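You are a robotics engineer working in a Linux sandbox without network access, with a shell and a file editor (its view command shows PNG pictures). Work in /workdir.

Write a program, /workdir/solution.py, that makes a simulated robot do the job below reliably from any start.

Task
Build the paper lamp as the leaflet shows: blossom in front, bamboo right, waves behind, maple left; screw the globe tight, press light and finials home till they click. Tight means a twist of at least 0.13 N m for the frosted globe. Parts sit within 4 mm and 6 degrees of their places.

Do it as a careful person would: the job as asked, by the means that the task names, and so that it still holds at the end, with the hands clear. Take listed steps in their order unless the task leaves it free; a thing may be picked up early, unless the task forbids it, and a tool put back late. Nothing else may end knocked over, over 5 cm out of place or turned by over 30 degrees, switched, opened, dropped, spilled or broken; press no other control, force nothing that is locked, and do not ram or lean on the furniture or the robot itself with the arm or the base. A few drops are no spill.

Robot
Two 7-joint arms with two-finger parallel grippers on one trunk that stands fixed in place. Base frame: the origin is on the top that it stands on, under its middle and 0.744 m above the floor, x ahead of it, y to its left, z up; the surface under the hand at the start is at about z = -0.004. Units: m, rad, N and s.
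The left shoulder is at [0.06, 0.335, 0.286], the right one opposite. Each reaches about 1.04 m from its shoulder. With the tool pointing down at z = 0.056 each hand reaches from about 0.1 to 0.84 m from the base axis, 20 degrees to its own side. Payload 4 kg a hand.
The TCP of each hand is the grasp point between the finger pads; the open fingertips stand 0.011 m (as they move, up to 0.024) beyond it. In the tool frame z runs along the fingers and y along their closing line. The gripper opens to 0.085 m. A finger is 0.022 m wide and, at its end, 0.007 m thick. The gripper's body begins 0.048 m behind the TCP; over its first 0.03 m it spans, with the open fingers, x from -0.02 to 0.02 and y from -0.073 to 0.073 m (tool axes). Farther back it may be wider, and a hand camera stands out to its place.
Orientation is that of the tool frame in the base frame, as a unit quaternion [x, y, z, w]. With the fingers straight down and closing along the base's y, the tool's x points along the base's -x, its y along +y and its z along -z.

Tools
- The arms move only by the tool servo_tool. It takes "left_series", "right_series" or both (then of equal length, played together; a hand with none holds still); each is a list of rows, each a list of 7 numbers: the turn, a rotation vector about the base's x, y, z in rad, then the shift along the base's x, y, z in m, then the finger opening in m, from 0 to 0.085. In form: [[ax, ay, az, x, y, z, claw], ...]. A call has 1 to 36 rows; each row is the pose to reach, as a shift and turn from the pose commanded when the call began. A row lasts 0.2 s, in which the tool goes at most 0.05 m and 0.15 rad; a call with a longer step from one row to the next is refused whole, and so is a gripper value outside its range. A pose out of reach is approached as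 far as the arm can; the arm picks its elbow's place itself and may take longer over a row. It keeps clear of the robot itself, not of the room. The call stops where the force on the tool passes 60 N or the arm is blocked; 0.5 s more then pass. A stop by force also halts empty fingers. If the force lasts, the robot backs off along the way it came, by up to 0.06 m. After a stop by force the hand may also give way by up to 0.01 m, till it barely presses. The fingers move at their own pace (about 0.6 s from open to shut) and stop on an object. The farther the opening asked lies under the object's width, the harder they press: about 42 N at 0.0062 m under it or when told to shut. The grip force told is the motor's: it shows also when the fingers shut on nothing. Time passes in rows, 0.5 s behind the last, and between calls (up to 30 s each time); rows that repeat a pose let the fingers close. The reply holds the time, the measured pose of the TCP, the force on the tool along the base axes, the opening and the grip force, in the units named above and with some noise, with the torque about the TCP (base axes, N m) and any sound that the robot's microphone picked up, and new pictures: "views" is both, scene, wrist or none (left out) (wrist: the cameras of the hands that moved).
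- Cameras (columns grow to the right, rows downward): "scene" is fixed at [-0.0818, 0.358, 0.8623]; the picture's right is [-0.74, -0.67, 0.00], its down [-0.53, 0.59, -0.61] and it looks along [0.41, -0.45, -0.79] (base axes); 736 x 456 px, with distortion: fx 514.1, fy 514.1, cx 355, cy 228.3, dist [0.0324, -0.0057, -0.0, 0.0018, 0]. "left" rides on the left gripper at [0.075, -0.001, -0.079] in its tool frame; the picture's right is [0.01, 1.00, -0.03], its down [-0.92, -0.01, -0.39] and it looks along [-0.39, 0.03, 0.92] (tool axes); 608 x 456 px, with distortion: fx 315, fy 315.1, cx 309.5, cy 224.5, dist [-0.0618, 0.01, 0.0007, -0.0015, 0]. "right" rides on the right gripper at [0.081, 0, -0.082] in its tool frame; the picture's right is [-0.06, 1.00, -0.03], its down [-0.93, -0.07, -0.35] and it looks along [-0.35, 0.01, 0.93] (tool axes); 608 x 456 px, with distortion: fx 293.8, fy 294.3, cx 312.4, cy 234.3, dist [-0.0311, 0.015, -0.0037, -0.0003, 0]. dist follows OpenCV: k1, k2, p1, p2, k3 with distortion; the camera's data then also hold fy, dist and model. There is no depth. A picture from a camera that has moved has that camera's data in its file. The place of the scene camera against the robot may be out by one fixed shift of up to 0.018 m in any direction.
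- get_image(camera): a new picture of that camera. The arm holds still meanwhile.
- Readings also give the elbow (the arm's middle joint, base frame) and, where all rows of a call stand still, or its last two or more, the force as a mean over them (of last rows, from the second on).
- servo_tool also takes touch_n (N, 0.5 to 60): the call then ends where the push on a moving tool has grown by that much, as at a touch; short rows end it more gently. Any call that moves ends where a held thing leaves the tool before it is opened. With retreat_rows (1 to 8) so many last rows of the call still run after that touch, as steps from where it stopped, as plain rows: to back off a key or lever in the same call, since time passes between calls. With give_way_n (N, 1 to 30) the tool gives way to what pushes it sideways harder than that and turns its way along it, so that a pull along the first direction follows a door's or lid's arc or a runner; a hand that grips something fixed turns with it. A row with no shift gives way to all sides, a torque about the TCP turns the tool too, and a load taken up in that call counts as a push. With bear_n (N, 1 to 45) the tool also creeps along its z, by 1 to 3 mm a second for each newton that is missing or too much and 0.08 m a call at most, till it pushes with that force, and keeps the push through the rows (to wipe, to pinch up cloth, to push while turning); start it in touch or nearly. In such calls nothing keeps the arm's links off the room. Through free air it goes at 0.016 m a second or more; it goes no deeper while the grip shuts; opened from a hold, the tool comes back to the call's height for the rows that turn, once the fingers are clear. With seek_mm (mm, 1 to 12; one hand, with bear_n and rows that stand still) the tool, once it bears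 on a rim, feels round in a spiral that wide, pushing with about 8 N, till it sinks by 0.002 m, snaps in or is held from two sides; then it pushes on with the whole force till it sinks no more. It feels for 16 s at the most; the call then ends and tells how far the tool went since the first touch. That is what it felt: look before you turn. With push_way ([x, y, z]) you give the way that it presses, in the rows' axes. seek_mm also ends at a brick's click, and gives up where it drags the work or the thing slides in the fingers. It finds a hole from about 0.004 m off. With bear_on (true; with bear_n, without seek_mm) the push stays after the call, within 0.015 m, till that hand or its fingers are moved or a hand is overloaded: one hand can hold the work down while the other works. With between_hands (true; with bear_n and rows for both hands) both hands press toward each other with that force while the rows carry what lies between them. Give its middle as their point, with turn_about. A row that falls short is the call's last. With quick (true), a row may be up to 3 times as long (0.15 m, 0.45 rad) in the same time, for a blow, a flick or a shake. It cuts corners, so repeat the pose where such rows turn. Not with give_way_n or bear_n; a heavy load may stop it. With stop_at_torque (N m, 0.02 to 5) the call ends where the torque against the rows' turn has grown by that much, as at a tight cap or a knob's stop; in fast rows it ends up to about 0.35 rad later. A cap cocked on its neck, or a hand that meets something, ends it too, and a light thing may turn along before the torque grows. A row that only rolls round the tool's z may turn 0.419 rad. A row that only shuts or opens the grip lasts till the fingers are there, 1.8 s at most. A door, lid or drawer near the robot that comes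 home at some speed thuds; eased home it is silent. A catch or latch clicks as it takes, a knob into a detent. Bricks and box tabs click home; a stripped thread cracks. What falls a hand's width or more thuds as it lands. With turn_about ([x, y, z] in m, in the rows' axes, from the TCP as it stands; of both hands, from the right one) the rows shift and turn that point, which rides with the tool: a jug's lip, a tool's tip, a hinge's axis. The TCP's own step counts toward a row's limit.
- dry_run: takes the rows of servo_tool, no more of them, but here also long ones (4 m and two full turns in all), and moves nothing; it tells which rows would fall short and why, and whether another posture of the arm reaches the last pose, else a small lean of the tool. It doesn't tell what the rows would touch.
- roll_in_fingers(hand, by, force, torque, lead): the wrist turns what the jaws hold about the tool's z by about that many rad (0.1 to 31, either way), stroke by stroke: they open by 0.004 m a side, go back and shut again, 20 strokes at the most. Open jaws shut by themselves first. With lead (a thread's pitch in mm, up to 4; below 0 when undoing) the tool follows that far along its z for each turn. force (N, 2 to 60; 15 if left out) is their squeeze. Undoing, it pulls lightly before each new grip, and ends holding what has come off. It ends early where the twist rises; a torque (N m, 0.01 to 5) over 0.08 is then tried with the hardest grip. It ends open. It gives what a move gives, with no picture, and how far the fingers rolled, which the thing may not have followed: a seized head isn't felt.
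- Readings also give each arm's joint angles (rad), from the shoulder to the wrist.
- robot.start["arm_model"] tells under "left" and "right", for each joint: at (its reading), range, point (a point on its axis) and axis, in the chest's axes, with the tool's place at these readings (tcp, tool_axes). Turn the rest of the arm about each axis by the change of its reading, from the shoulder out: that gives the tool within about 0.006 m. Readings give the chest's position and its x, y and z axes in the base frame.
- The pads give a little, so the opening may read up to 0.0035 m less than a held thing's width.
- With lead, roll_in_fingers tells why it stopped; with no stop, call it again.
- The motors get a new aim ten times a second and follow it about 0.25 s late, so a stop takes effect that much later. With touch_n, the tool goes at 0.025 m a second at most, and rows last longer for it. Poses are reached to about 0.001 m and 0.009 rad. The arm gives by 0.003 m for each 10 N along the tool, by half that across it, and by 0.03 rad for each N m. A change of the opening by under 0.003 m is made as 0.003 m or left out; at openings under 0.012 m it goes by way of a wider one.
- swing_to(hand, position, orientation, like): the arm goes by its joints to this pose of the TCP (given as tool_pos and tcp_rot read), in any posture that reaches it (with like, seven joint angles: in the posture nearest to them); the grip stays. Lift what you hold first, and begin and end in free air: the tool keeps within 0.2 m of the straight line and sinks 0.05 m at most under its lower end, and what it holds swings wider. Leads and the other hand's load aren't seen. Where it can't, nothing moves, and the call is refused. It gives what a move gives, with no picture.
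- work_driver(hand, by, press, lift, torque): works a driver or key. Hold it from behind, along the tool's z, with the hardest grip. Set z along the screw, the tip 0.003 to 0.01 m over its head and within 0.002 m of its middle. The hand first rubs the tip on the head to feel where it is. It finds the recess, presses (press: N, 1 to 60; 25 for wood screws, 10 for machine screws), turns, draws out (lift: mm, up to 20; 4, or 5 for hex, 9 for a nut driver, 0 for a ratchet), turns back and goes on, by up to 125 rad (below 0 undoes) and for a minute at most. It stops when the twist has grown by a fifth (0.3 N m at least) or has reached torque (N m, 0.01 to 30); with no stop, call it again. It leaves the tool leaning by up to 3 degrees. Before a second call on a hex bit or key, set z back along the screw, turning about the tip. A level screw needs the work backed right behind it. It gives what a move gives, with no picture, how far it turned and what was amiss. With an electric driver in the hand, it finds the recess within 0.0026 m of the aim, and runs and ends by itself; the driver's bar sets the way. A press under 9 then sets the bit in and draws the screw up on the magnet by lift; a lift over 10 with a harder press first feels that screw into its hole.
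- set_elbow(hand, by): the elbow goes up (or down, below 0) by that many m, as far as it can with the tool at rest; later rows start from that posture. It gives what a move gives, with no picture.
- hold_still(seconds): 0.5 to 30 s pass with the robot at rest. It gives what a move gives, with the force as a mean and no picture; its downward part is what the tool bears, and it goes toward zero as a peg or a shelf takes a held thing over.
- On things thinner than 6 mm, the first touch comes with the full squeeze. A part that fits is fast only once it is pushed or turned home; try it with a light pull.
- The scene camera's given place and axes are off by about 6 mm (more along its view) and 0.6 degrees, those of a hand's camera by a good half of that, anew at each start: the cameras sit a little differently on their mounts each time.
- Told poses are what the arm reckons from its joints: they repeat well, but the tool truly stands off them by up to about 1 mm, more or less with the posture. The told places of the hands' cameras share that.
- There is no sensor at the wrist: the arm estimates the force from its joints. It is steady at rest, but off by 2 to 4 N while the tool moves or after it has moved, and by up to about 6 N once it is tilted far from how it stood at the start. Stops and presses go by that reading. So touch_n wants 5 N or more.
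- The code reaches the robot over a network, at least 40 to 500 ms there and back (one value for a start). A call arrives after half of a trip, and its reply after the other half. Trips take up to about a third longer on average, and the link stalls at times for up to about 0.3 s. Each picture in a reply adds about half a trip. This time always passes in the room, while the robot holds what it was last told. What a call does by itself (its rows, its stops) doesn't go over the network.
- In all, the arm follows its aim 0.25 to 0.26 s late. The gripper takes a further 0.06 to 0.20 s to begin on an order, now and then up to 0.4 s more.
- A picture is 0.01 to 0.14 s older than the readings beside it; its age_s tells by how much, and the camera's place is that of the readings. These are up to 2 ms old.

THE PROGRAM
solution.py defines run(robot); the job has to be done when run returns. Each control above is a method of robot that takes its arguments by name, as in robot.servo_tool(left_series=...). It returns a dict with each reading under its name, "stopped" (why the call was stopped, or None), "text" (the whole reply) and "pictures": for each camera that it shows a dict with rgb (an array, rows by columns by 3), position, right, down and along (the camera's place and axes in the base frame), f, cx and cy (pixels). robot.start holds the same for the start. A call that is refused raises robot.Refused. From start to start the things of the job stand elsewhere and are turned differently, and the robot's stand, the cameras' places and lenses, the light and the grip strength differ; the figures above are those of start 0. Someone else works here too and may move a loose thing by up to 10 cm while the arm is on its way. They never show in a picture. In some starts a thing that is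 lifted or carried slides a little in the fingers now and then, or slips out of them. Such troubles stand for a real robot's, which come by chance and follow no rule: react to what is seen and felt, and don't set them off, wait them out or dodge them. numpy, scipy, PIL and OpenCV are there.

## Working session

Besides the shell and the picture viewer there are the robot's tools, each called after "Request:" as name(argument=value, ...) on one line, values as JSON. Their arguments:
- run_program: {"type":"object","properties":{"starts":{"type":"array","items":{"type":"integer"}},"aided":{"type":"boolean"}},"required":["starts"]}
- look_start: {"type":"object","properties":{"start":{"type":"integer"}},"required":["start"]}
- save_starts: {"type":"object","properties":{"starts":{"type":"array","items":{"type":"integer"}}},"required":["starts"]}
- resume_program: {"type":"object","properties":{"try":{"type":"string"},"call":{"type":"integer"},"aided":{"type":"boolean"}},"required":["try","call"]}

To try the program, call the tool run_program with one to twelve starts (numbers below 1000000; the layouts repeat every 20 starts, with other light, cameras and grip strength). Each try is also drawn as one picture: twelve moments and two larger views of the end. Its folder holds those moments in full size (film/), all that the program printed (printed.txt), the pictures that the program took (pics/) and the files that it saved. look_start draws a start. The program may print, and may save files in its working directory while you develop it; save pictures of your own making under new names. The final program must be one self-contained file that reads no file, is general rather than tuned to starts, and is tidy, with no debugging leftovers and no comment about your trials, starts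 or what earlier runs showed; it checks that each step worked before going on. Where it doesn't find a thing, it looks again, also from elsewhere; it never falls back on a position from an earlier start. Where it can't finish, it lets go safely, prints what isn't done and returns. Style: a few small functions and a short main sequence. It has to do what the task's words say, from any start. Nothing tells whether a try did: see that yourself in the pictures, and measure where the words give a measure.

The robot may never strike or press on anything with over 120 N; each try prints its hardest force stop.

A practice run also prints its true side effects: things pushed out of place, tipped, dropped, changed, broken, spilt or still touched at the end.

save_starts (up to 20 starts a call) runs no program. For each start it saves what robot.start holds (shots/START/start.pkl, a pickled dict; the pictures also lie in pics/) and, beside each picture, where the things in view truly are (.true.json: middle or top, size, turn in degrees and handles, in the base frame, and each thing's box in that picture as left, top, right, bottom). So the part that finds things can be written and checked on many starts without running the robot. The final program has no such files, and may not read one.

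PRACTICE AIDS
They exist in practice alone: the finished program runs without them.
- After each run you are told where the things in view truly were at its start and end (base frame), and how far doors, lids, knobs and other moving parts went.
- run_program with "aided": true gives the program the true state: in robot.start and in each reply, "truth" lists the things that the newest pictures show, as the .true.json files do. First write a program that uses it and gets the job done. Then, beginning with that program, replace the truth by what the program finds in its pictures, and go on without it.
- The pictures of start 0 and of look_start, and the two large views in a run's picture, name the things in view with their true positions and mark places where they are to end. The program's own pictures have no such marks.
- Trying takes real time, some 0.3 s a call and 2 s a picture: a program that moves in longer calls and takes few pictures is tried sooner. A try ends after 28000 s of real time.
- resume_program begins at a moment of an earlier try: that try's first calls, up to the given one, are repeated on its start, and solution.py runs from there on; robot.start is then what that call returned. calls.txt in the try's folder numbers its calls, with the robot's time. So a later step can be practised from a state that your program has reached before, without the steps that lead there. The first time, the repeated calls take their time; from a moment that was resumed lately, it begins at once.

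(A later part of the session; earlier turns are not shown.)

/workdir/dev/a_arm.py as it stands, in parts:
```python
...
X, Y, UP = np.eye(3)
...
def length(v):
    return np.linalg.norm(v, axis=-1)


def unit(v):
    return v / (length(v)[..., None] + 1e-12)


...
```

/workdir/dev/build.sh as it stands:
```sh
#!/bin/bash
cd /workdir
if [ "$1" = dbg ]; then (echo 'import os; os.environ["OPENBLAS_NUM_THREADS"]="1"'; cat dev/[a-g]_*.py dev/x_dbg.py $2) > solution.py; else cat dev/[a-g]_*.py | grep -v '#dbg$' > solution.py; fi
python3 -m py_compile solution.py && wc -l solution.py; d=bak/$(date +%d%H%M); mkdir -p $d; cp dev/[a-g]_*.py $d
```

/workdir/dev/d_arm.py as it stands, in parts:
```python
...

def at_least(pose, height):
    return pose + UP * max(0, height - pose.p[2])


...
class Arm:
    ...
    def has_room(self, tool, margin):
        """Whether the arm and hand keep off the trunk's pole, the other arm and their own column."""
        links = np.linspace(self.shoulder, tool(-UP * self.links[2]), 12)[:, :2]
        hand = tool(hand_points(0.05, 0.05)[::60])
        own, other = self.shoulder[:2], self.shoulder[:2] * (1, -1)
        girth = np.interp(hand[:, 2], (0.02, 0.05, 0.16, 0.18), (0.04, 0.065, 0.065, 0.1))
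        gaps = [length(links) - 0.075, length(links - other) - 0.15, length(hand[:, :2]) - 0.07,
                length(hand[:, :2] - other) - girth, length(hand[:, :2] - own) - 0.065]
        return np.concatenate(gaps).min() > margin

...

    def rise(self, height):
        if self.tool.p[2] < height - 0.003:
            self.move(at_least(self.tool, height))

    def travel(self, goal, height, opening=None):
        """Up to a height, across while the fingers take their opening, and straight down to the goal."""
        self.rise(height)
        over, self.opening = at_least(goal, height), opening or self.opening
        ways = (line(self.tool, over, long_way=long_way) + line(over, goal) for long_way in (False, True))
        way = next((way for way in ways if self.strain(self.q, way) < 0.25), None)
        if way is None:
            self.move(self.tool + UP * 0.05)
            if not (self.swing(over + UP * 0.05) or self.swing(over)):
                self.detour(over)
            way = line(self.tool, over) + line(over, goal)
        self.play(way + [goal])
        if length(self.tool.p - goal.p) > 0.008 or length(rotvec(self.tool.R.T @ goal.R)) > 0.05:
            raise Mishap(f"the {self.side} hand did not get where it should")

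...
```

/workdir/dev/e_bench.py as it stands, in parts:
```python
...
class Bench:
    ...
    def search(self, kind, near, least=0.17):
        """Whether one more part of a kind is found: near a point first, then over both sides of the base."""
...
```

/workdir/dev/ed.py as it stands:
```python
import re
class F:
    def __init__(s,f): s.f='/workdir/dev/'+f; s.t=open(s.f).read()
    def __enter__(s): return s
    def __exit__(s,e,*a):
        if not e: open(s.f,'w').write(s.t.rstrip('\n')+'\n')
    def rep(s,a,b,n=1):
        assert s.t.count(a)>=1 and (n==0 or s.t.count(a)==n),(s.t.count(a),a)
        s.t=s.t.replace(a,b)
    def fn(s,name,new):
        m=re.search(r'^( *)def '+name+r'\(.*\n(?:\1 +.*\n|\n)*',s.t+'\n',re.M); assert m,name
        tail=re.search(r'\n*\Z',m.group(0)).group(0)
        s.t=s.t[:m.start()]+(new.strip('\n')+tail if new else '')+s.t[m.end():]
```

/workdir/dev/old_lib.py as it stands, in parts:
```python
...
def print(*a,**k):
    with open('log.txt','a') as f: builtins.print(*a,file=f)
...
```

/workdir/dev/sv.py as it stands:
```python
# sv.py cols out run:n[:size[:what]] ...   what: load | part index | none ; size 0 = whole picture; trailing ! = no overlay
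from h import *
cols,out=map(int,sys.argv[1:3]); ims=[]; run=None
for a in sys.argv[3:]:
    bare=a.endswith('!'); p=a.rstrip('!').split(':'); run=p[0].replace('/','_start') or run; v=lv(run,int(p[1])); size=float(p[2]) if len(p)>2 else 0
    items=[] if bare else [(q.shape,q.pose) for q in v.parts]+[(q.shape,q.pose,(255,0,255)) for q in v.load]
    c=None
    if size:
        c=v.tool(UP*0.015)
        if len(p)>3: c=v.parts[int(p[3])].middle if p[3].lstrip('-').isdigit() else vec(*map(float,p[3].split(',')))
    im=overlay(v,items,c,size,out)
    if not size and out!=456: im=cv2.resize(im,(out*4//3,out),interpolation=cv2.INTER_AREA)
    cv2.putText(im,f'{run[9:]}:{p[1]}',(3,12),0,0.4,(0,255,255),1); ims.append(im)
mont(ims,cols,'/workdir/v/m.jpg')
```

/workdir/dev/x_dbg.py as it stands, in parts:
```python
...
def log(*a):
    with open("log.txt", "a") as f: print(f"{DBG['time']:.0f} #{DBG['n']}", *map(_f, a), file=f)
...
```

```bash
cd /workdir/dev && grep -n "at_least" [a-f]_*.py | cut -c1-150; python3 - <<'E'
from ed import F
with F('d_arm.py') as f:
    f.fn('at_least','')
    f.rep("at_least(self.tool, height)","self.above(self.tool, height)")
    f.rep("at_least(goal, height)","self.above(goal, height)")
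    f.rep('''    def rise(self, height):''','''    def above(self, pose, height):
        """The pose raised to a height at least; right by the other arm, the way up slants off its shoulder."""
        away = (pose.p - self.shoulder * (1, -1, 1)) * (1, 1, 0)
        return pose + max(0, height - pose.p[2]) * (UP + unit(away) * max(0, 0.65 - 5 * length(away)))

    def rise(self, height):''')
with F('e_bench.py') as f:
    f.rep("at_least(","arm.above(",2)
E
sed -n 8,18p d_arm.py; OPENBLAS_NUM_THREADS=1 python3 t_plan.py 022/319 021/213 021/214; cat t_lamp.py
```

```text
d_arm.py:15:def at_least(pose, height):
d_arm.py:153:            self.move(at_least(self.tool, height))
d_arm.py:158:        over, self.opening = at_least(goal, height), opening or self.opening
e_bench.py:183:        for pose in (at_least(pose, self.clear_height(arm)) for pose in poses):
e_bench.py:244:        if cost < 150 and all(arm.posture(p, 0.08) is not None for p in (tool, at_least(tool, height))):
    spin = wrap(yaw1 - yaw0)
    spin -= long_way * np.copysign(2 * np.pi, spin)
    n = int(max(length(goal.p - start.p), (abs(spin) + length(lean1 - lean0)) * min(0.28, 30 * step)) / step) + 1
    return [Pose(start.p + (goal.p - start.p) * f, down(yaw0 + spin * f, lean0 + (lean1 - lean0) * f))
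            for f in np.arange(1, n + 1) / n]


@functools.cache
def hand_points(opening, width):
    """Points on the hand and wrist, with a margin, while it closes from an opening to a width."""
    gap, tip = 500 * opening, 1000 * fingertip(width)
319 li:l37:46>l0:2 gl:Er15:35>l30:13>r0:2 sl:r15:10>l0:2 sl:r15:47>l0:2 fi:r0:10 fi:r0:10 fi:l0:8 fi:r38:78>r0:2 12s
213 li:l30:22>l0:2 gl:r45:21>l0:2 sl:r15:65>l0:2 fi:l0:8 fi:l7:10 fi:l0:8 fi:r22:19>l0:2 7s
214 gl:l45:20>l0:2 sl:r30:22>r7:3 sl:r15:43>r0:2 fi:l7:9 fi:r8:10 fi:l30:20>r0:2 fi:l0:10 7s
from h import *
import re
cv2.setNumThreads(1)
SETS_={'frame':('frame',),'posts':('frame','post'),'all':('frame','post','panel','finial')}
E=collections.defaultdict(list); TT=collections.defaultdict(float)
for run in [r for r in RUNS if r[:3] in('021','022') and r not in('021_start208','021_start209')][int(sys.argv[1])::2]:
    L=open(f'../runs/{run}/log.txt').read()
    for blk in L.split('STATE')[1:]:
        m=re.search(r'  base .*\n\d+ #(\d+)   load (\w+) \[.*?\] (?:err\[(\S+) (\S+))?',blk)
        if not m or m[2] not in('slat','panel','frame','finial'): continue
        n=int(m[1]); vs=[lv(run,n-1),lv(run,n)]
        for key,names in SETS_.items():
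            B,_=bench_at(run,n-1); t0=time.time()
            for views in(vs[:1],vs):
                seen=fit(B.base,views,(0.002,0.002,0.0001,0,0,0.03),B.others(),riders=[p for p in B.built.values() if p.kind.name in names])
                for p in B.built.values(): p.pose=seen.pose@B.base.pose.inv@p.pose
                B.base.pose=seen.pose
            P=sorted([p for p in B.built.values() if p.kind.name=='post'],key=lambda p:length((p.middle-vs[1].tool.p)[:2]))[:{'frame':4,'finial':1}.get(m[2],2)]
            T=[t for v in vs for t in tr(v,'post')]
            e=np.mean([min(((p.middle-t['centre'])[:2]*1000 for t in T),key=length) for p in P],0)
            if length(e)<20: E[m[2],key].append((length(e),length(e-[float(m[3]),float(m[4])]) if m[3] and abs(float(m[3]))<5 else np.nan,seen.score,time.time()-t0))
pickle.dump(dict(E),open(f'/tmp/E{sys.argv[1]}','wb'))
```

```bash
cd /workdir/dev && sed -i 's/(0.02, 0.05, 0.16, 0.18)/(0.05, 0.08, 0.16, 0.18)/' d_arm.py && ./build.sh && python3 -m pyflakes ../solution.py 2>/dev/null | head; ./build.sh dbg
```

```text
1431 solution.py
1546 solution.py
```

Request:
run_program(starts=[300,302,303,307,308,310,319,311,312,313,314,315], aided=true)

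```text
start 300: the program ran to its end; ended at 1387 s after 627 calls; force stops 0; side effects: none; picture: runs/023_start300/film.png
truly, at the start (base frame, m): lamp base middle [0.282, -0.054, 0.011], turned -92.0 degrees; grooved post middle [0.409, 0.184, 0.087], turned 104.0 degrees; grooved post middle [0.422, 0.131, 0.087], turned 103.0 degrees; grooved post middle [0.337, 0.166, 0.087], turned 104.0 degrees; grooved post middle [0.326, 0.101, 0.087], turned 118.0 degrees; lacquered slat middle [0.317, -0.378, 0.018], turned 101.0 degrees; blossom panel middle [0.438, -0.355, 0.052], turned -79.0 degrees; lacquered slat middle [0.293, -0.258, 0.018], turned 101.0 degrees; bamboo panel middle [0.414, -0.234, 0.052], turned 101.0 degrees; lacquered slat middle [0.358, -0.386, 0.018], turned 97.0 degrees; wave panel middle [0.521, -0.339, 0.052], turned -79.0 degrees; lacquered slat middle [0.347, -0.247, 0.018], turned -79.0 degrees; maple panel middle [0.496, -0.219, 0.052], turned 101.0 degrees; top frame middle [0.348, 0.27, 0.025], turned 103.0 degrees; battery light middle [0.267, 0.22, 0.03], turned 94.0 degrees; frosted globe middle [0.255, 0.271, 0.028], turned 167.0 degrees
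truly, at the end (base frame, m): lamp base middle [0.282, -0.054, 0.011], turned -92.0 degrees; grooved post middle [0.231, -0.101, 0.091], turned 178.0 degrees; grooved post middle [0.235, -0.002, 0.091], turned -1.0 degrees; grooved post middle [0.33, -0.105, 0.091], turned -2.0 degrees; grooved post middle [0.334, -0.006, 0.091], turned -93.0 degrees; lacquered slat middle [0.233, -0.052, 0.042], turned 88.0 degrees; blossom panel middle [0.232, -0.052, 0.108], turned -93.0 degrees; lacquered slat middle [0.332, -0.056, 0.042], turned -92.0 degrees; bamboo panel middle [0.28, -0.103, 0.108], turned -2.0 degrees; wave panel middle [0.332, -0.056, 0.108], turned -92.0 degrees; lacquered slat middle [0.284, -0.004, 0.042], turned 178.0 degrees; maple panel middle [0.285, -0.004, 0.108], turned -2.0 degrees; top frame middle [0.282, -0.054, 0.181], turned 88.0 degrees; frosted globe middle [0.282, -0.054, 0.078], turned -147.0 degrees; brass finial middle [0.235, -0.002, 0.178], turned 72.0 degrees; brass finial middle [0.334, -0.006, 0.178], turned 41.0 degrees

start 302: the program ran to its end; ended at 1477 s after 729 calls; force stops 0; side effects: none; picture: runs/023_start302/film.png
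truly, at the start (base frame, m): lamp base middle [0.259, -0.101, 0.009], turned -83.0 degrees; grooved post middle [0.408, 0.069, 0.083], turned 88.0 degrees; grooved post middle [0.407, 0.017, 0.083], turned 88.0 degrees; grooved post middle [0.337, 0.071, 0.083], turned 88.0 degrees; grooved post middle [0.335, 0.019, 0.083], turned 88.0 degrees; lacquered slat middle [0.277, -0.381, 0.016], turned 96.0 degrees; blossom panel middle [0.379, -0.376, 0.049], turned -82.0 degrees; lacquered slat middle [0.228, -0.268, 0.016], turned 97.0 degrees; bamboo panel middle [0.363, -0.259, 0.049], turned -82.0 degrees; lacquered slat middle [0.313, -0.385, 0.016], turned 98.0 degrees; wave panel middle [0.46, -0.365, 0.049], turned -82.0 degrees; lacquered slat middle [0.269, -0.273, 0.016], turned 116.0 degrees; maple panel middle [0.442, -0.249, 0.049], turned 98.0 degrees; top frame middle [0.374, 0.165, 0.023], turned -90.0 degrees; battery light middle [0.263, 0.062, 0.018], turned 105.0 degrees; frosted globe middle [0.258, 0.171, 0.017], turned -130.0 degrees
truly, at the end (base frame, m): lamp base middle [0.258, -0.1, 0.009], turned -83.0 degrees; grooved post middle [0.217, -0.153, 0.087], turned 7.0 degrees; grooved post middle [0.205, -0.059, 0.087], turned -173.0 degrees; grooved post middle [0.311, -0.141, 0.087], turned -173.0 degrees; grooved post middle [0.3, -0.047, 0.087], turned 7.0 degrees; lacquered slat middle [0.306, -0.094, 0.039], turned -83.0 degrees; blossom panel middle [0.211, -0.106, 0.102], turned -83.0 degrees; lacquered slat middle [0.211, -0.106, 0.039], turned 97.0 degrees; bamboo panel middle [0.264, -0.147, 0.102], turned -173.0 degrees; lacquered slat middle [0.252, -0.053, 0.039], turned -173.0 degrees; wave panel middle [0.306, -0.094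, 0.102], turned 97.0 degrees; lacquered slat middle [0.264, -0.147, 0.039], turned 7.0 degrees; maple panel middle [0.252, -0.053, 0.102], turned 7.0 degrees; top frame middle [0.258, -0.1, 0.173], turned -84.0 degrees; battery light middle [0.258, -0.1, 0.032], turned -15.0 degrees; frosted globe middle [0.259, -0.1, 0.074], turned -135.0 degrees
Stopped: a part did not click home. Not done: finial (3)

start 303: the program ran to its end; ended at 1495 s after 646 calls; force stops 0; side effects: none; picture: runs/023_start303/film.png
truly, at the start (base frame, m): lamp base middle [0.331, -0.07, 0.016], turned -89.0 degrees; grooved post middle [0.512, 0.11, 0.097], turned 87.0 degrees; grooved post middle [0.509, 0.052, 0.097], turned 87.0 degrees; grooved post middle [0.432, 0.114, 0.097], turned 87.0 degrees; grooved post middle [0.43, 0.056, 0.097], turned 87.0 degrees; lacquered slat middle [0.243, -0.379, 0.023], turned 89.0 degrees; blossom panel middle [0.392, -0.379, 0.059], turned -93.0 degrees; lacquered slat middle [0.267, -0.242, 0.023], turned 87.0 degrees; bamboo panel middle [0.399, -0.248, 0.059], turned -93.0 degrees; lacquered slat middle [0.307, -0.389, 0.023], turned 87.0 degrees; wave panel middle [0.482, -0.384, 0.059], turned -93.0 degrees; lacquered slat middle [0.312, -0.246, 0.023], turned 89.0 degrees; maple panel middle [0.488, -0.253, 0.059], turned -93.0 degrees; top frame middle [0.478, 0.223, 0.03], turned 87.0 degrees; battery light middle [0.369, 0.245, 0.025], turned -60.0 degrees; frosted globe middle [0.353, 0.14, 0.024], turned 77.0 degrees
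truly, at the end (base frame, m): lamp base middle [0.331, -0.07, 0.016], turned -89.0 degrees; grooved post middle [0.279, -0.124, 0.101], turned -179.0 degrees; grooved post middle [0.278, -0.019, 0.101], turned 91.0 degrees; grooved post middle [0.385, -0.122, 0.101], turned 1.0 degrees; lacquered slat middle [0.331, -0.017, 0.048], turned -179.0 degrees; blossom panel middle [0.278, -0.072, 0.119], turned -89.0 degrees; bamboo panel middle [0.332, -0.123, 0.119], turned -179.0 degrees; lacquered slat middle [0.333, -0.123, 0.048], turned 1.0 degrees; wave panel middle [0.384, -0.07, 0.119], turned -89.0 degrees; lacquered slat middle [0.278, -0.071, 0.048], turned 91.0 degrees; maple panel middle [0.331, -0.018, 0.119], turned -179.0 degrees; top frame middle [0.331, -0.07, 0.198], turned 91.0 degrees; battery light middle [0.331, -0.07, 0.041], turned -143.0 degrees; frosted globe middle [0.332, -0.07, 0.087], turned 84.0 degrees; brass finial middle [0.278, -0.019, 0.194], turned -5.0 degrees; brass finial middle [0.279, -0.124, 0.194], turned -158.0 degrees

start 307: the program ran to its end; ended at 1258 s after 675 calls; force stops 0; side effects: none; picture: runs/023_start307/film.png
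truly, at the start (base frame, m): lamp base middle [0.237, -0.143, 0.009], turned -76.0 degrees; grooved post middle [0.374, 0.107, 0.081], turned 108.0 degrees; grooved post middle [0.392, 0.058, 0.081], turned 110.0 degrees; grooved post middle [0.308, 0.083, 0.081], turned 110.0 degrees; grooved post middle [0.326, 0.035, 0.081], turned 110.0 degrees; lacquered slat middle [0.341, -0.39, 0.016], turned 115.0 degrees; blossom panel middle [0.441, -0.359, 0.048], turned -66.0 degrees; lacquered slat middle [0.298, -0.276, 0.016], turned 127.0 degrees; bamboo panel middle [0.393, -0.254, 0.048], turned -66.0 degrees; lacquered slat middle [0.381, -0.386, 0.016], turned -66.0 degrees; wave panel middle [0.513, -0.326, 0.048], turned -66.0 degrees; lacquered slat middle [0.336, -0.262, 0.016], turned 116.0 degrees; maple panel middle [0.466, -0.221, 0.048], turned -66.0 degrees; top frame middle [0.308, 0.182, 0.022], turned 110.0 degrees; battery light middle [0.197, 0.176, 0.018], turned 14.0 degrees; frosted globe middle [0.233, 0.131, 0.025], turned 162.0 degrees
truly, at the end (base frame, m): lamp base middle [0.237, -0.142, 0.009], turned -76.0 degrees; grooved post middle [0.271, -0.086, 0.085], turned 14.0 degrees; grooved post middle [0.18, -0.108, 0.085], turned 104.0 degrees; grooved post middle [0.293, -0.176, 0.085], turned 15.0 degrees; grooved post middle [0.202, -0.198, 0.085], turned -166.0 degrees; lacquered slat middle [0.191, -0.153, 0.038], turned 104.0 degrees; blossom panel middle [0.191, -0.153, 0.1], turned -76.0 degrees; lacquered slat middle [0.248, -0.187, 0.038], turned -166.0 degrees; bamboo panel middle [0.248, -0.187, 0.1], turned -166.0 degrees; wave panel middle [0.282, -0.131, 0.1], turned 103.0 degrees; lacquered slat middle [0.225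, -0.097, 0.038], turned 14.0 degrees; maple panel middle [0.226, -0.096, 0.1], turned -167.0 degrees; top frame middle [0.237, -0.142, 0.17], turned 104.0 degrees; frosted globe middle [0.237, -0.142, 0.072], turned 14.0 degrees; brass finial middle [0.18, -0.108, 0.166], turned 79.0 degrees; brass finial middle [0.293, -0.176, 0.166], turned 98.0 degrees

start 308: the program ran to its end; ended at 1316 s after 703 calls; force stops 0; side effects: none; picture: runs/023_start308/film.png
truly, at the start (base frame, m): lamp base middle [0.326, -0.196, 0.006], turned -163.0 degrees; grooved post middle [0.491, -0.008, 0.078], turned 95.0 degrees; grooved post middle [0.496, -0.059, 0.078], turned 95.0 degrees; grooved post middle [0.421, -0.015, 0.078], turned 95.0 degrees; grooved post middle [0.426, -0.066, 0.078], turned 95.0 degrees; lacquered slat middle [0.238, -0.536, 0.013], turned 94.0 degrees; blossom panel middle [0.355, -0.527, 0.045], turned -86.0 degrees; lacquered slat middle [0.229, -0.42, 0.013], turned -86.0 degrees; bamboo panel middle [0.346, -0.411, 0.045], turned -86.0 degrees; lacquered slat middle [0.272, -0.524, 0.013], turned 90.0 degrees; wave panel middle [0.434, -0.521, 0.045], turned -86.0 degrees; lacquered slat middle [0.281, -0.416, 0.013], turned -86.0 degrees; maple panel middle [0.424, -0.406, 0.045], turned 94.0 degrees; top frame middle [0.446, 0.082, 0.019], turned 95.0 degrees; battery light middle [0.33, 0.113, 0.025], turned 157.0 degrees; frosted globe middle [0.379, -0.058, 0.014], turned 113.0 degrees
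truly, at the end (base frame, m): lamp base middle [0.326, -0.195, 0.006], turned -163.0 degrees; grooved post middle [0.267, -0.164, 0.082], turned -163.0 degrees; grooved post middle [0.294, -0.254, 0.082], turned 107.0 degrees; grooved post middle [0.357, -0.137, 0.082], turned -73.0 degrees; grooved post middle [0.384, -0.226, 0.082], turned 107.0 degrees; lacquered slat middle [0.281, -0.209, 0.035], turned 107.0 degrees; blossom panel middle [0.281, -0.209, 0.098], turned -73.0 degrees; lacquered slat middle [0.37, -0.182, 0.035], turned 107.0 degrees; bamboo panel middle [0.339, -0.24, 0.098], turned 17.0 degrees; lacquered slat middle [0.339, -0.24, 0.035], turned 17.0 degrees; wave panel middle [0.37, -0.181, 0.098], turned -73.0 degrees; maple panel middle [0.312, -0.15, 0.098], turned 17.0 degrees; top frame middle [0.325, -0.195, 0.167], turned 107.0 degrees; frosted globe middle [0.326, -0.195, 0.069], turned 53.0 degrees; brass finial middle [0.294, -0.254, 0.164], turned 174.0 degrees; brass finial middle [0.267, -0.164, 0.164], turned -97.0 degrees

start 310: the program ran to its end; ended at 1226 s after 617 calls; force stops 0; side effects: none; picture: runs/023_start310/film.png
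truly, at the start (base frame, m): lamp base middle [0.295, -0.068, 0.015], turned -73.0 degrees; grooved post middle [0.412, 0.155, 0.098], turned 105.0 degrees; grooved post middle [0.428, 0.097, 0.098], turned 105.0 degrees; grooved post middle [0.334, 0.134, 0.098], turned 105.0 degrees; grooved post middle [0.349, 0.076, 0.098], turned 105.0 degrees; lacquered slat middle [0.325, -0.386, 0.023], turned 107.0 degrees; blossom panel middle [0.454, -0.347, 0.06], turned -73.0 degrees; lacquered slat middle [0.286, -0.258, 0.023], turned 107.0 degrees; bamboo panel middle [0.414, -0.219, 0.06], turned 107.0 degrees; lacquered slat middle [0.381, -0.369, 0.023], turned -73.0 degrees; wave panel middle [0.542, -0.32, 0.06], turned -73.0 degrees; lacquered slat middle [0.343, -0.241, 0.023], turned 107.0 degrees; maple panel middle [0.503, -0.192, 0.06], turned -73.0 degrees; top frame middle [0.344, 0.248, 0.03], turned 105.0 degrees; battery light middle [0.216, 0.244, 0.025], turned 137.0 degrees; frosted globe middle [0.26, 0.171, 0.034], turned -77.0 degrees
truly, at the end (base frame, m): lamp base middle [0.295, -0.068, 0.015], turned -73.0 degrees; grooved post middle [0.259, -0.136, 0.103], turned 17.0 degrees; grooved post middle [0.227, -0.033, 0.103], turned -163.0 degrees; grooved post middle [0.363, -0.104, 0.103], turned 17.0 degrees; grooved post middle [0.331, -0.001, 0.103], turned -162.0 degrees; lacquered slat middle [0.244, -0.085, 0.049], turned 107.0 degrees; blossom panel middle [0.243, -0.085, 0.121], turned -73.0 degrees; lacquered slat middle [0.312, -0.12, 0.049], turned 17.0 degrees; bamboo panel middle [0.311, -0.12, 0.121], turned 18.0 degrees; lacquered slat middle [0.347, -0.052, 0.049], turned -73.0 degrees; wave panel middle [0.347,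 -0.052, 0.121], turned -73.0 degrees; lacquered slat middle [0.279, -0.017, 0.049], turned 17.0 degrees; maple panel middle [0.279, -0.017, 0.121], turned -163.0 degrees; top frame middle [0.295, -0.069, 0.201], turned 108.0 degrees; frosted globe middle [0.295, -0.068, 0.088], turned -97.0 degrees; brass finial middle [0.331, -0.001, 0.197], turned 175.0 degrees

start 319: the program ran to its end; ended at 1772 s after 784 calls; force stops 0; side effects: none; picture: runs/023_start319/film.png
truly, at the start (base frame, m): lamp base middle [0.29, -0.029, 0.007], turned -80.0 degrees; grooved post middle [0.432, 0.203, 0.08], turned 105.0 degrees; grooved post middle [0.445, 0.153, 0.08], turned 105.0 degrees; grooved post middle [0.337, 0.187, 0.08], turned 106.0 degrees; grooved post middle [0.377, 0.135, 0.08], turned 105.0 degrees; lacquered slat middle [0.308, -0.333, 0.014], turned 97.0 degrees; blossom panel middle [0.425, -0.318, 0.047], turned -83.0 degrees; lacquered slat middle [0.274, -0.21, 0.014], turned 90.0 degrees; bamboo panel middle [0.503, -0.308, 0.047], turned 97.0 degrees; lacquered slat middle [0.34, -0.318, 0.014], turned 107.0 degrees; wave panel middle [0.489, -0.192, 0.047], turned -83.0 degrees; lacquered slat middle [0.344, -0.211, 0.014], turned 97.0 degrees; maple panel middle [0.409, -0.202, 0.047], turned -83.0 degrees; top frame middle [0.373, 0.285, 0.021], turned 105.0 degrees; battery light middle [0.27, 0.23, 0.016], turned 158.0 degrees; frosted globe middle [0.281, 0.154, 0.015], turned 166.0 degrees
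truly, at the end (base frame, m): lamp base middle [0.289, -0.027, 0.007], turned -86.0 degrees; grooved post middle [0.245, -0.077, 0.084], turned -176.0 degrees; grooved post middle [0.238, 0.017, 0.084], turned 4.0 degrees; grooved post middle [0.339, -0.071, 0.084], turned -86.0 degrees; grooved post middle [0.332, 0.024, 0.084], turned -86.0 degrees; blossom panel middle [0.241, -0.03, 0.099], turned -86.0 degrees; lacquered slat middle [0.242, -0.03, 0.037], turned 94.0 degrees; bamboo panel middle [0.293, -0.074, 0.099], turned 4.0 degrees; lacquered slat middle [0.292, -0.074, 0.037], turned 4.0 degrees; wave panel middle [0.336, -0.023, 0.099], turned -86.0 degrees; lacquered slat middle [0.285, 0.02, 0.037], turned -176.0 degrees; maple panel middle [0.285, 0.02, 0.099], turned -176.0 degrees; top frame middle [0.289, -0.026, 0.17], turned 94.0 degrees; brass finial middle [0.086, 0.275, 0.004], turned -122.0 degrees; brass finial middle [0.332, 0.024, 0.166], turned -112.0 degrees; brass finial middle [0.339, -0.071, 0.166], turned 178.0 degrees
Stopped: the right hand did not get where it should. Not done: finial (2), finial (3)

start 311: the program ran to its end; ended at 1357 s after 648 calls; force stops 0; side effects: none; picture: runs/023_start311/film.png
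truly, at the start (base frame, m): lamp base middle [0.258, -0.203, 0.011], turned -98.0 degrees; grooved post middle [0.444, 0.007, 0.084], turned 93.0 degrees; grooved post middle [0.447, -0.045, 0.084], turned 93.0 degrees; grooved post middle [0.349, -0.014, 0.084], turned 103.0 degrees; grooved post middle [0.376, -0.049, 0.084], turned 93.0 degrees; lacquered slat middle [0.24, -0.53, 0.018], turned 93.0 degrees; blossom panel middle [0.373, -0.522, 0.05], turned -89.0 degrees; lacquered slat middle [0.236, -0.423, 0.018], turned 88.0 degrees; bamboo panel middle [0.369, -0.404, 0.05], turned 91.0 degrees; lacquered slat middle [0.285, -0.536, 0.018], turned 78.0 degrees; wave panel middle [0.454, -0.52, 0.05], turned -89.0 degrees; lacquered slat middle [0.304, -0.406, 0.018], turned 91.0 degrees; maple panel middle [0.451, -0.402, 0.05], turned -89.0 degrees; top frame middle [0.402, 0.1, 0.024], turned 93.0 degrees; battery light middle [0.301, 0.112, 0.03], turned -88.0 degrees; frosted globe middle [0.298, 0.026, 0.018], turned -73.0 degrees
truly, at the end (base frame, m): lamp base middle [0.258, -0.202, 0.011], turned -99.0 degrees; grooved post middle [0.204, -0.242, 0.088], turned 171.0 degrees; grooved post middle [0.218, -0.149, 0.088], turned 172.0 degrees; grooved post middle [0.312, -0.163, 0.088], turned -99.0 degrees; grooved post middle [0.298, -0.256, 0.088], turned -9.0 degrees; lacquered slat middle [0.211, -0.196, 0.04], turned -98.0 degrees; blossom panel middle [0.211, -0.196, 0.103], turned -98.0 degrees; bamboo panel middle [0.251, -0.249, 0.103], turned -9.0 degrees; lacquered slat middle [0.251, -0.249, 0.04], turned -8.0 degrees; lacquered slat middle [0.265, -0.156, 0.04], turned 172.0 degrees; maple panel middle [0.265, -0.156, 0.103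], turned 171.0 degrees; top frame middle [0.258, -0.203, 0.174], turned 82.0 degrees; battery light middle [0.258, -0.202, 0.033], turned 4.0 degrees; frosted globe middle [0.258, -0.203, 0.075], turned 30.0 degrees; brass finial middle [0.298, -0.257, 0.171], turned -50.0 degrees; brass finial middle [0.312, -0.163, 0.171], turned -130.0 degrees

start 312: the program ran to its end; ended at 1409 s after 623 calls; force stops 0; side effects: none; picture: runs/023_start312/film.png
truly, at the start (base frame, m): lamp base middle [0.294, -0.076, 0.007], turned -74.0 degrees; grooved post middle [0.42, 0.142, 0.085], turned 104.0 degrees; grooved post middle [0.433, 0.088, 0.085], turned 104.0 degrees; grooved post middle [0.346, 0.124, 0.085], turned 104.0 degrees; grooved post middle [0.359, 0.07, 0.085], turned 104.0 degrees; lacquered slat middle [0.326, -0.403, 0.014], turned 109.0 degrees; blossom panel middle [0.445, -0.361, 0.049], turned -71.0 degrees; lacquered slat middle [0.284, -0.285, 0.014], turned 109.0 degrees; bamboo panel middle [0.403, -0.243, 0.049], turned -71.0 degrees; lacquered slat middle [0.378, -0.385, 0.014], turned 109.0 degrees; wave panel middle [0.525, -0.333, 0.049], turned -71.0 degrees; lacquered slat middle [0.336, -0.267, 0.014], turned 109.0 degrees; maple panel middle [0.483, -0.215, 0.049], turned 109.0 degrees; top frame middle [0.358, 0.231, 0.021], turned 104.0 degrees; battery light middle [0.251, 0.242, 0.027], turned -47.0 degrees; frosted globe middle [0.272, 0.181, 0.024], turned 114.0 degrees
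truly, at the end (base frame, m): lamp base middle [0.294, -0.076, 0.007], turned -74.0 degrees; grooved post middle [0.26, -0.138, 0.089], turned -164.0 degrees; grooved post middle [0.232, -0.042, 0.089], turned 16.0 degrees; grooved post middle [0.357, -0.11, 0.089], turned -164.0 degrees; grooved post middle [0.329, -0.013, 0.089], turned 106.0 degrees; lacquered slat middle [0.246, -0.09, 0.038], turned -74.0 degrees; blossom panel middle [0.246, -0.09, 0.105], turned -74.0 degrees; lacquered slat middle [0.309, -0.124, 0.038], turned 16.0 degrees; bamboo panel middle [0.309, -0.124, 0.105], turned -164.0 degrees; lacquered slat middle [0.281, -0.027, 0.038], turned 16.0 degrees; wave panel middle [0.343, -0.062, 0.105], turned -74.0 degrees; maple panel middle [0.281, -0.027, 0.105], turned 17.0 degrees; top frame middle [0.294, -0.076, 0.18], turned 106.0 degrees; battery light middle [0.294, -0.076, 0.031], turned -68.0 degrees; frosted globe middle [0.294, -0.076, 0.075], turned 16.0 degrees; brass finial middle [0.329, -0.013, 0.177], turned 163.0 degrees

start 313: the program ran to its end; ended at 1352 s after 673 calls; force stops 0; side effects: none; picture: runs/023_start313/film.png
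truly, at the start (base frame, m): lamp base middle [0.264, 0.144, 0.013], turned -99.0 degrees; grooved post middle [0.494, 0.273, 0.093], turned 74.0 degrees; grooved post middle [0.478, 0.217, 0.093], turned 74.0 degrees; grooved post middle [0.418, 0.294, 0.093], turned 74.0 degrees; grooved post middle [0.403, 0.239, 0.093], turned 74.0 degrees; lacquered slat middle [0.2, -0.177, 0.02], turned 84.0 degrees; blossom panel middle [0.42, -0.199, 0.056], turned 84.0 degrees; lacquered slat middle [0.225, -0.047, 0.02], turned 86.0 degrees; bamboo panel middle [0.343, -0.061, 0.056], turned -96.0 degrees; lacquered slat middle [0.234, -0.179, 0.02], turned 78.0 degrees; wave panel middle [0.331, -0.19, 0.056], turned 84.0 degrees; lacquered slat middle [0.248, -0.062, 0.02], turned 91.0 degrees; maple panel middle [0.432, -0.07, 0.056], turned -96.0 degrees; top frame middle [0.476, 0.379, 0.027], turned 74.0 degrees; battery light middle [0.383, 0.44, 0.022], turned 20.0 degrees; frosted globe middle [0.353, 0.339, 0.021], turned -138.0 degrees
truly, at the end (base frame, m): lamp base middle [0.264, 0.144, 0.013], turned -99.0 degrees; grooved post middle [0.221, 0.204, 0.098], turned -9.0 degrees; grooved post middle [0.204, 0.101, 0.098], turned 171.0 degrees; grooved post middle [0.324, 0.187, 0.098], turned 81.0 degrees; grooved post middle [0.307, 0.084, 0.098], turned 171.0 degrees; lacquered slat middle [0.255, 0.092, 0.045], turned 171.0 degrees; blossom panel middle [0.212, 0.152, 0.115], turned -99.0 degrees; lacquered slat middle [0.273, 0.196, 0.045], turned -9.0 degrees; bamboo panel middle [0.256, 0.092, 0.115], turned 171.0 degrees; lacquered slat middle [0.213, 0.152, 0.045], turned -99.0 degrees; wave panel middle [0.316, 0.135, 0.115], turned 81.0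 degrees; maple panel middle [0.273, 0.196, 0.115], turned 171.0 degrees; top frame middle [0.263, 0.144, 0.193], turned 81.0 degrees; battery light middle [0.264, 0.144, 0.037], turned 105.0 degrees; frosted globe middle [0.264, 0.144, 0.083], turned 81.0 degrees; brass finial middle [0.307, 0.084, 0.189], turned 174.0 degrees

start 314: the program ran to its end; ended at 1504 s after 670 calls; force stops 0; side effects: none; picture: runs/023_start314/film.png
truly, at the start (base frame, m): lamp base middle [0.316, 0.035, 0.007], turned -169.0 degrees; grooved post middle [0.418, 0.263, 0.083], turned 103.0 degrees; grooved post middle [0.431, 0.21, 0.083], turned 103.0 degrees; grooved post middle [0.346, 0.246, 0.083], turned 103.0 degrees; grooved post middle [0.333, 0.196, 0.083], turned 107.0 degrees; lacquered slat middle [0.295, -0.264, 0.014], turned 102.0 degrees; blossom panel middle [0.429, -0.24, 0.048], turned -80.0 degrees; lacquered slat middle [0.299, -0.125, 0.014], turned 105.0 degrees; bamboo panel middle [0.408, -0.12, 0.048], turned -80.0 degrees; lacquered slat middle [0.361, -0.252, 0.014], turned 100.0 degrees; wave panel middle [0.489, -0.106, 0.048], turned 100.0 degrees; lacquered slat middle [0.34, -0.132, 0.014], turned 100.0 degrees; maple panel middle [0.51, -0.226, 0.048], turned 100.0 degrees; top frame middle [0.357, 0.344, 0.021], turned 102.0 degrees; battery light middle [0.253, 0.345, 0.027], turned -41.0 degrees; frosted globe middle [0.26, 0.267, 0.015], turned 87.0 degrees
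truly, at the end (base frame, m): lamp base middle [0.316, 0.036, 0.007], turned -169.0 degrees; grooved post middle [0.277, -0.022, 0.087], turned -169.0 degrees; grooved post middle [0.258, 0.075, 0.087], turned 11.0 degrees; grooved post middle [0.374, -0.004, 0.087], turned -169.0 degrees; grooved post middle [0.355, 0.093, 0.087], turned 101.0 degrees; lacquered slat middle [0.325, -0.012, 0.038], turned 11.0 degrees; blossom panel middle [0.267, 0.027, 0.103], turned -80.0 degrees; lacquered slat middle [0.268, 0.027, 0.038], turned 100.0 degrees; bamboo panel middle [0.325, -0.013, 0.103], turned -169.0 degrees; wave panel middle [0.364, 0.045, 0.103], turned 101.0 degrees; top frame middle [0.316, 0.036, 0.177], turned 101.0 degrees; battery light middle [0.316, 0.036, 0.03], turned -56.0 degrees; frosted globe middle [0.316, 0.036, 0.073], turned -23.0 degrees; brass finial middle [0.374, -0.004, 0.173], turned -105.0 degrees; brass finial middle [0.258, 0.075, 0.173], turned -139.0 degrees; brass finial middle [0.277, -0.022, 0.173], turned -14.0 degrees

start 315: the program ran to its end; ended at 1250 s after 664 calls; force stops 0; side effects: none; picture: runs/023_start315/film.png
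truly, at the start (base frame, m): lamp base middle [0.379, -0.113, 0.006], turned 77.0 degrees; grooved post middle [0.468, 0.108, 0.081], turned -83.0 degrees; grooved post middle [0.476, 0.055, 0.081], turned 98.0 degrees; grooved post middle [0.397, 0.097, 0.081], turned 98.0 degrees; grooved post middle [0.404, 0.045, 0.081], turned 98.0 degrees; lacquered slat middle [0.303, -0.436, 0.013], turned 97.0 degrees; blossom panel middle [0.424, -0.422, 0.046], turned -83.0 degrees; lacquered slat middle [0.304, -0.32, 0.013], turned 103.0 degrees; bamboo panel middle [0.505, -0.412, 0.046], turned -83.0 degrees; lacquered slat middle [0.342, -0.428, 0.013], turned 95.0 degrees; wave panel middle [0.409, -0.303, 0.046], turned -83.0 degrees; lacquered slat middle [0.342, -0.311, 0.013], turned 97.0 degrees; maple panel middle [0.491, -0.293, 0.046], turned -83.0 degrees; top frame middle [0.418, 0.198, 0.02], turned 98.0 degrees; battery light middle [0.308, 0.199, 0.015], turned -98.0 degrees; frosted globe middle [0.275, 0.099, 0.014], turned 129.0 degrees
truly, at the end (base frame, m): lamp base middle [0.379, -0.113, 0.006], turned 77.0 degrees; grooved post middle [0.321, -0.149, 0.085], turned 168.0 degrees; grooved post middle [0.342, -0.055, 0.085], turned 77.0 degrees; grooved post middle [0.436, -0.077, 0.085], turned -103.0 degrees; grooved post middle [0.415, -0.171, 0.085], turned 167.0 degrees; lacquered slat middle [0.332, -0.102, 0.036], turned 77.0 degrees; blossom panel middle [0.332, -0.102, 0.1], turned -103.0 degrees; lacquered slat middle [0.426, -0.123, 0.036], turned 77.0 degrees; bamboo panel middle [0.368, -0.16, 0.1], turned 167.0 degrees; lacquered slat middle [0.368, -0.16, 0.036], turned -13.0 degrees; wave panel middle [0.426, -0.124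, 0.1], turned -103.0 degrees; maple panel middle [0.39, -0.066, 0.1], turned 167.0 degrees; top frame middle [0.378, -0.113, 0.172], turned 77.0 degrees; brass finial middle [0.342, -0.055, 0.169], turned 127.0 degrees; brass finial middle [0.321, -0.149, 0.169], turned 42.0 degrees; brass finial middle [0.436, -0.076, 0.169], turned 55.0 degrees
```

```bash
cd /workdir/dev; cat > ov <<'E'
#!/bin/bash
# ov run : mishaps per start
for d in /workdir/runs/$1_start*; do echo -n "${d##*start}: "; grep -E "MISHAP|RETRY|REFUSED|rival" $d/log.txt | awk '$3=="rival"{print $2,$3,$4,$5;next}{$1="";print}' | sed 's/MISHAP /!/; s/RETRY /~/; s/the //g; s/ did not get where it should/ NOGO/' | uniq | tr '\n' ';' | cut -c1-${2:-420}; echo; done | grep .
E
chmod +x ov; ./ov 023; python3 - <<'E'
import glob,re,collections
S=collections.defaultdict(list)
for f in sorted(glob.glob('/workdir/runs/023*/log.txt')):
    k=None;last=None
    for l in open(f):
        m=re.search(r"STEP \('(\w+)",l)
        if m:k=m[1]
        m=re.search(r'  sink (\d+)',l)
        if m:
            if m[1]=='0': S[k].append(0)
            S[k][-1]=int(m[1])
for k,v in S.items(): print(k,len(v),[x for x in v if x])
E
grep -h "  press" ../runs/023*/log.txt | awk '{print $4,$NF}' | sort | uniq -c
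```

```text
300:  #134 !finial was not where it had been;
302:  #23 REFUSED; #72 !slat was not where it had been;
303: 
307:  #109 ~panel caught on a post; #130 !frame was not where it had been;
308:  #27 !globe lies differently; #66 !slat was not where it had been; #137 ~frame did not bear where it should; #151 !finial was not where it had been;
310: 
311:  #86 ~slat caught on a post;
312:  #21 ~light did not bear where it should; #23 ~light did not bear where it should; #23 !light did not bear where it should; #127 ~frame did not bear where it should;
313:  #29 REFUSED;#48 rival 0.413 0.418;#49 rival 0.445 0.445;
314: 
315:  #28 !globe was not where it had been; #112 ~panel caught on a post;
319:  #91 !slat slipped out of fingers; #110 !slat slipped out of fingers; #159 !finial slipped out of fingers; #184 !right hand NOGO; #186 !right hand NOGO; #188 !right hand NOGO; #190 !right hand NOGO; #192 !right hand NOGO; #194 !right hand NOGO;
light 14 [4]
globe 12 [4, 14]
post 48 [2, 2, 1]
frame 14 [1, 1]
finial 46 [8, 1]
     22 25 False
     16 25 True
      1 36 False
     19 36 True
      2 45 False
```

```bash
cd /workdir/dev && ./lg 023/302 | awk '/STEP .*finial., 3/{c++} c>=1' | grep -v "swing\|TOUCH" | cut -c1-150 | head -40
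```

```text
1359 #168 STEP ('finial', 3)
1359 #168 PLAN finial [.159 .213 .011] 11.106 right [.1 .0 -1.0] .000 -> [.204 -.059 .163]
1393 #170 refit finial .339 [.8 .8 6.3] .361 [.6 .6 5.7] True -
1396 #171 refit finial .334 [.4 .9 5.3] .287 [-.8 .9 -3.9] False -
1412 #172   base .219 [.7 .5 .0] err[.1 .4 1.3] 7.143
1413 #173   base .244 [-.013 -.317 .024] err[.0 .1 1.3] 7.234
1413 #173   load finial [.7 .0 5.5] -
1416 #173   sink 0 [.000 .000] [.4 .2 3.8]
1419 #173   sink 1 [-.8 .7] [-1.1 .8 3.8]
1422 #173   sink 2 [.1 -1.3] [.6 -1.5 3.7]
1425 #173   sink 3 [.9 1.2] [.6 1.9 3.9]
1428 #173   sink 4 [-1.7 -.3] [-1.7 -.6 3.7]
1430 #173   sink 5 [1.6 -1.0] [1.5 -.5 3.7]
1433 #173   sink 6 [-.5 1.9] [-.9 1.6 3.6]
1436 #173   sink 7 [-1.0 -1.9] [-.9 -2.0 3.9]
1439 #173   sink 8 [2.1 .8] [2.5 1.2 -2.2]
1440 #173   lower [3.7 1.6 5.7]
1442 #173   press 25 [205.4 -57.3 195.1] [3.0 .8 23.8] False
1454 #173   press 36 [206.3 -58.6 191.8] [-1.2 1.1 38.7] False
1462 #173   press 45 [207.0 -58.6 191.6] [-1.0 -1.3 48.0] False
1470 #173   press 45 [206.1 -59.0 191.8] [.2 -1.4 48.4] False
```

```bash
cd /workdir/dev && python3 sv.py 4 260 023/302:169:0.08:-1! :170:0.08:-1! :171:0.08:-1 :171:0.08:-1! :172:0.08! :173:0.08 022/302:182:0.08:-1! :188:0.08!; ./lg 023/319 | awk '/#157 /{c++} c>=1' | grep -v "TOUCH\|STATE\|BUILT\|  base" | cut -c1-150 | head -40
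```

```text
1430 #157 STEP ('finial', 0)
1430 #157 PLAN finial [.162 .070 .003] 8.185 left [.0 .0 -1.0] .000 -> [.339 -.071 .159]
1439 #158 refit finial .616 [.617 .152 .161] .613 [.563 .228 .422] True -
1442 #159 refit finial .550 [.277 -.269 -.013] .538 [.286 -.254 -.008] True -
1452 #159    > l [.163 .070 .212] F [-.200 .200 -.100] heard: thud|STOP the held thing left the tool
1452 #159 MISHAP the finial slipped out of the fingers
1452 #160 END []
1452 #160 STEP ('finial', 0)
1457 #161 swing [.6 -.0 -.6 1.9 -.0 1.2 2.4] [1.2 -.0 .0 2.0 -.0 1.2 .8]
1492 #168 notice finial [.136 .047 .007] False .372 -
1492 #168 PLAN finial [.249 .178 .009] 9.949 right [.0 .0 -1.0] .000 -> [.339 -.071 .159]
1501 #168 swing [.6 -.0 .2 1.6 .0 1.6 -2.3] [-.8 .0 .0 1.5 -.0 1.7 2.5]
1519 #168 swing [.1 -.0 .9 1.5 .0 1.7 2.5] [1.3 .5 .0 1.3 .0 1.4 -2.2]
1537 #170 refit finial .556 [-.3 .1 .7] .558 [-.3 .1 1.0] True -
1540 #171 refit finial .565 [-.097 .303 .388] .557 [-.012 .239 .697] True -
1555 #173   load finial [-.5 .0 1.0] -
1560 #173   sink 0 [.000 .000] [.1 -.2 -7.2]
1561 #173   lower [1.6 1.1 1.8]
1563 #173   press 25 [340.1 -70.3 182.7] [-1.9 -1.9 26.8] False
1576 #173    > r [.342 -.069 .199] F [-.9 -.6 37.9] heard: snap
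1576 #173   press 36 [341.5 -69.4 199.4] [-.9 -.6 37.9] True
1581 #175 STEP ('finial', 1)
1581 #175 PLAN finial [.212 .203 .009] 10.011 right [.0 .0 -1.0] .000 -> [.333 .023 .159]
1590 #177 refit finial .555 [.159 .308 .610] .507 [.2 .2 1.3] True -
1593 #178 refit finial .558 [.143 .400 .237] .554 [.123 .390 .238] True -
1609 #180   load finial [-.0 .0 1.0] -
1614 #180   sink 0 [.000 .000] [.1 -.1 -6.7]
1615 #180   lower [1.4 1.8 1.8]
1617 #180   press 25 [333.5 24.5 184.4] [-1.4 -1.0 25.5] False
1630 #180    > r [.334 .026 .199] F [-1.2 -1.5 35.8] heard: snap
1630 #180   press 36 [334.3 25.8 199.4] [-1.2 -1.5 35.8] True
1634 #182 STEP ('finial', 2)
1634 #182 PLAN finial [.086 .275 .004] 23.095 right [.6 .0 -.8] 2.200 -> [.138 .144 .000]
1644 #184 refit finial .533 [-.184 .338 -.147] .524 [-.482 .569 -.587] True -
1649 #184 swing [.5 .1 -.0 1.3 -.0 1.7 -.8] [.5 .1 .0 1.3 -.0 1.7 -.0]
1657 #184 MISHAP the right hand did not get where it should
1657 #184 STEP ('finial', 2)
1657 #184 PLAN finial [.086 .275 .004] 33.095 right [.6 .0 -.8] 2.200 -> [.138 .144 .000]
1666 #186 refit finial .507 [.4 -.4 1.4] .535 [.7 -.5 1.6] True -
1672 #186 swing [.5 .1 -.0 1.3 .0 1.7 -.4] [.5 .1 .0 1.3 -.0 1.7 -.0]
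```

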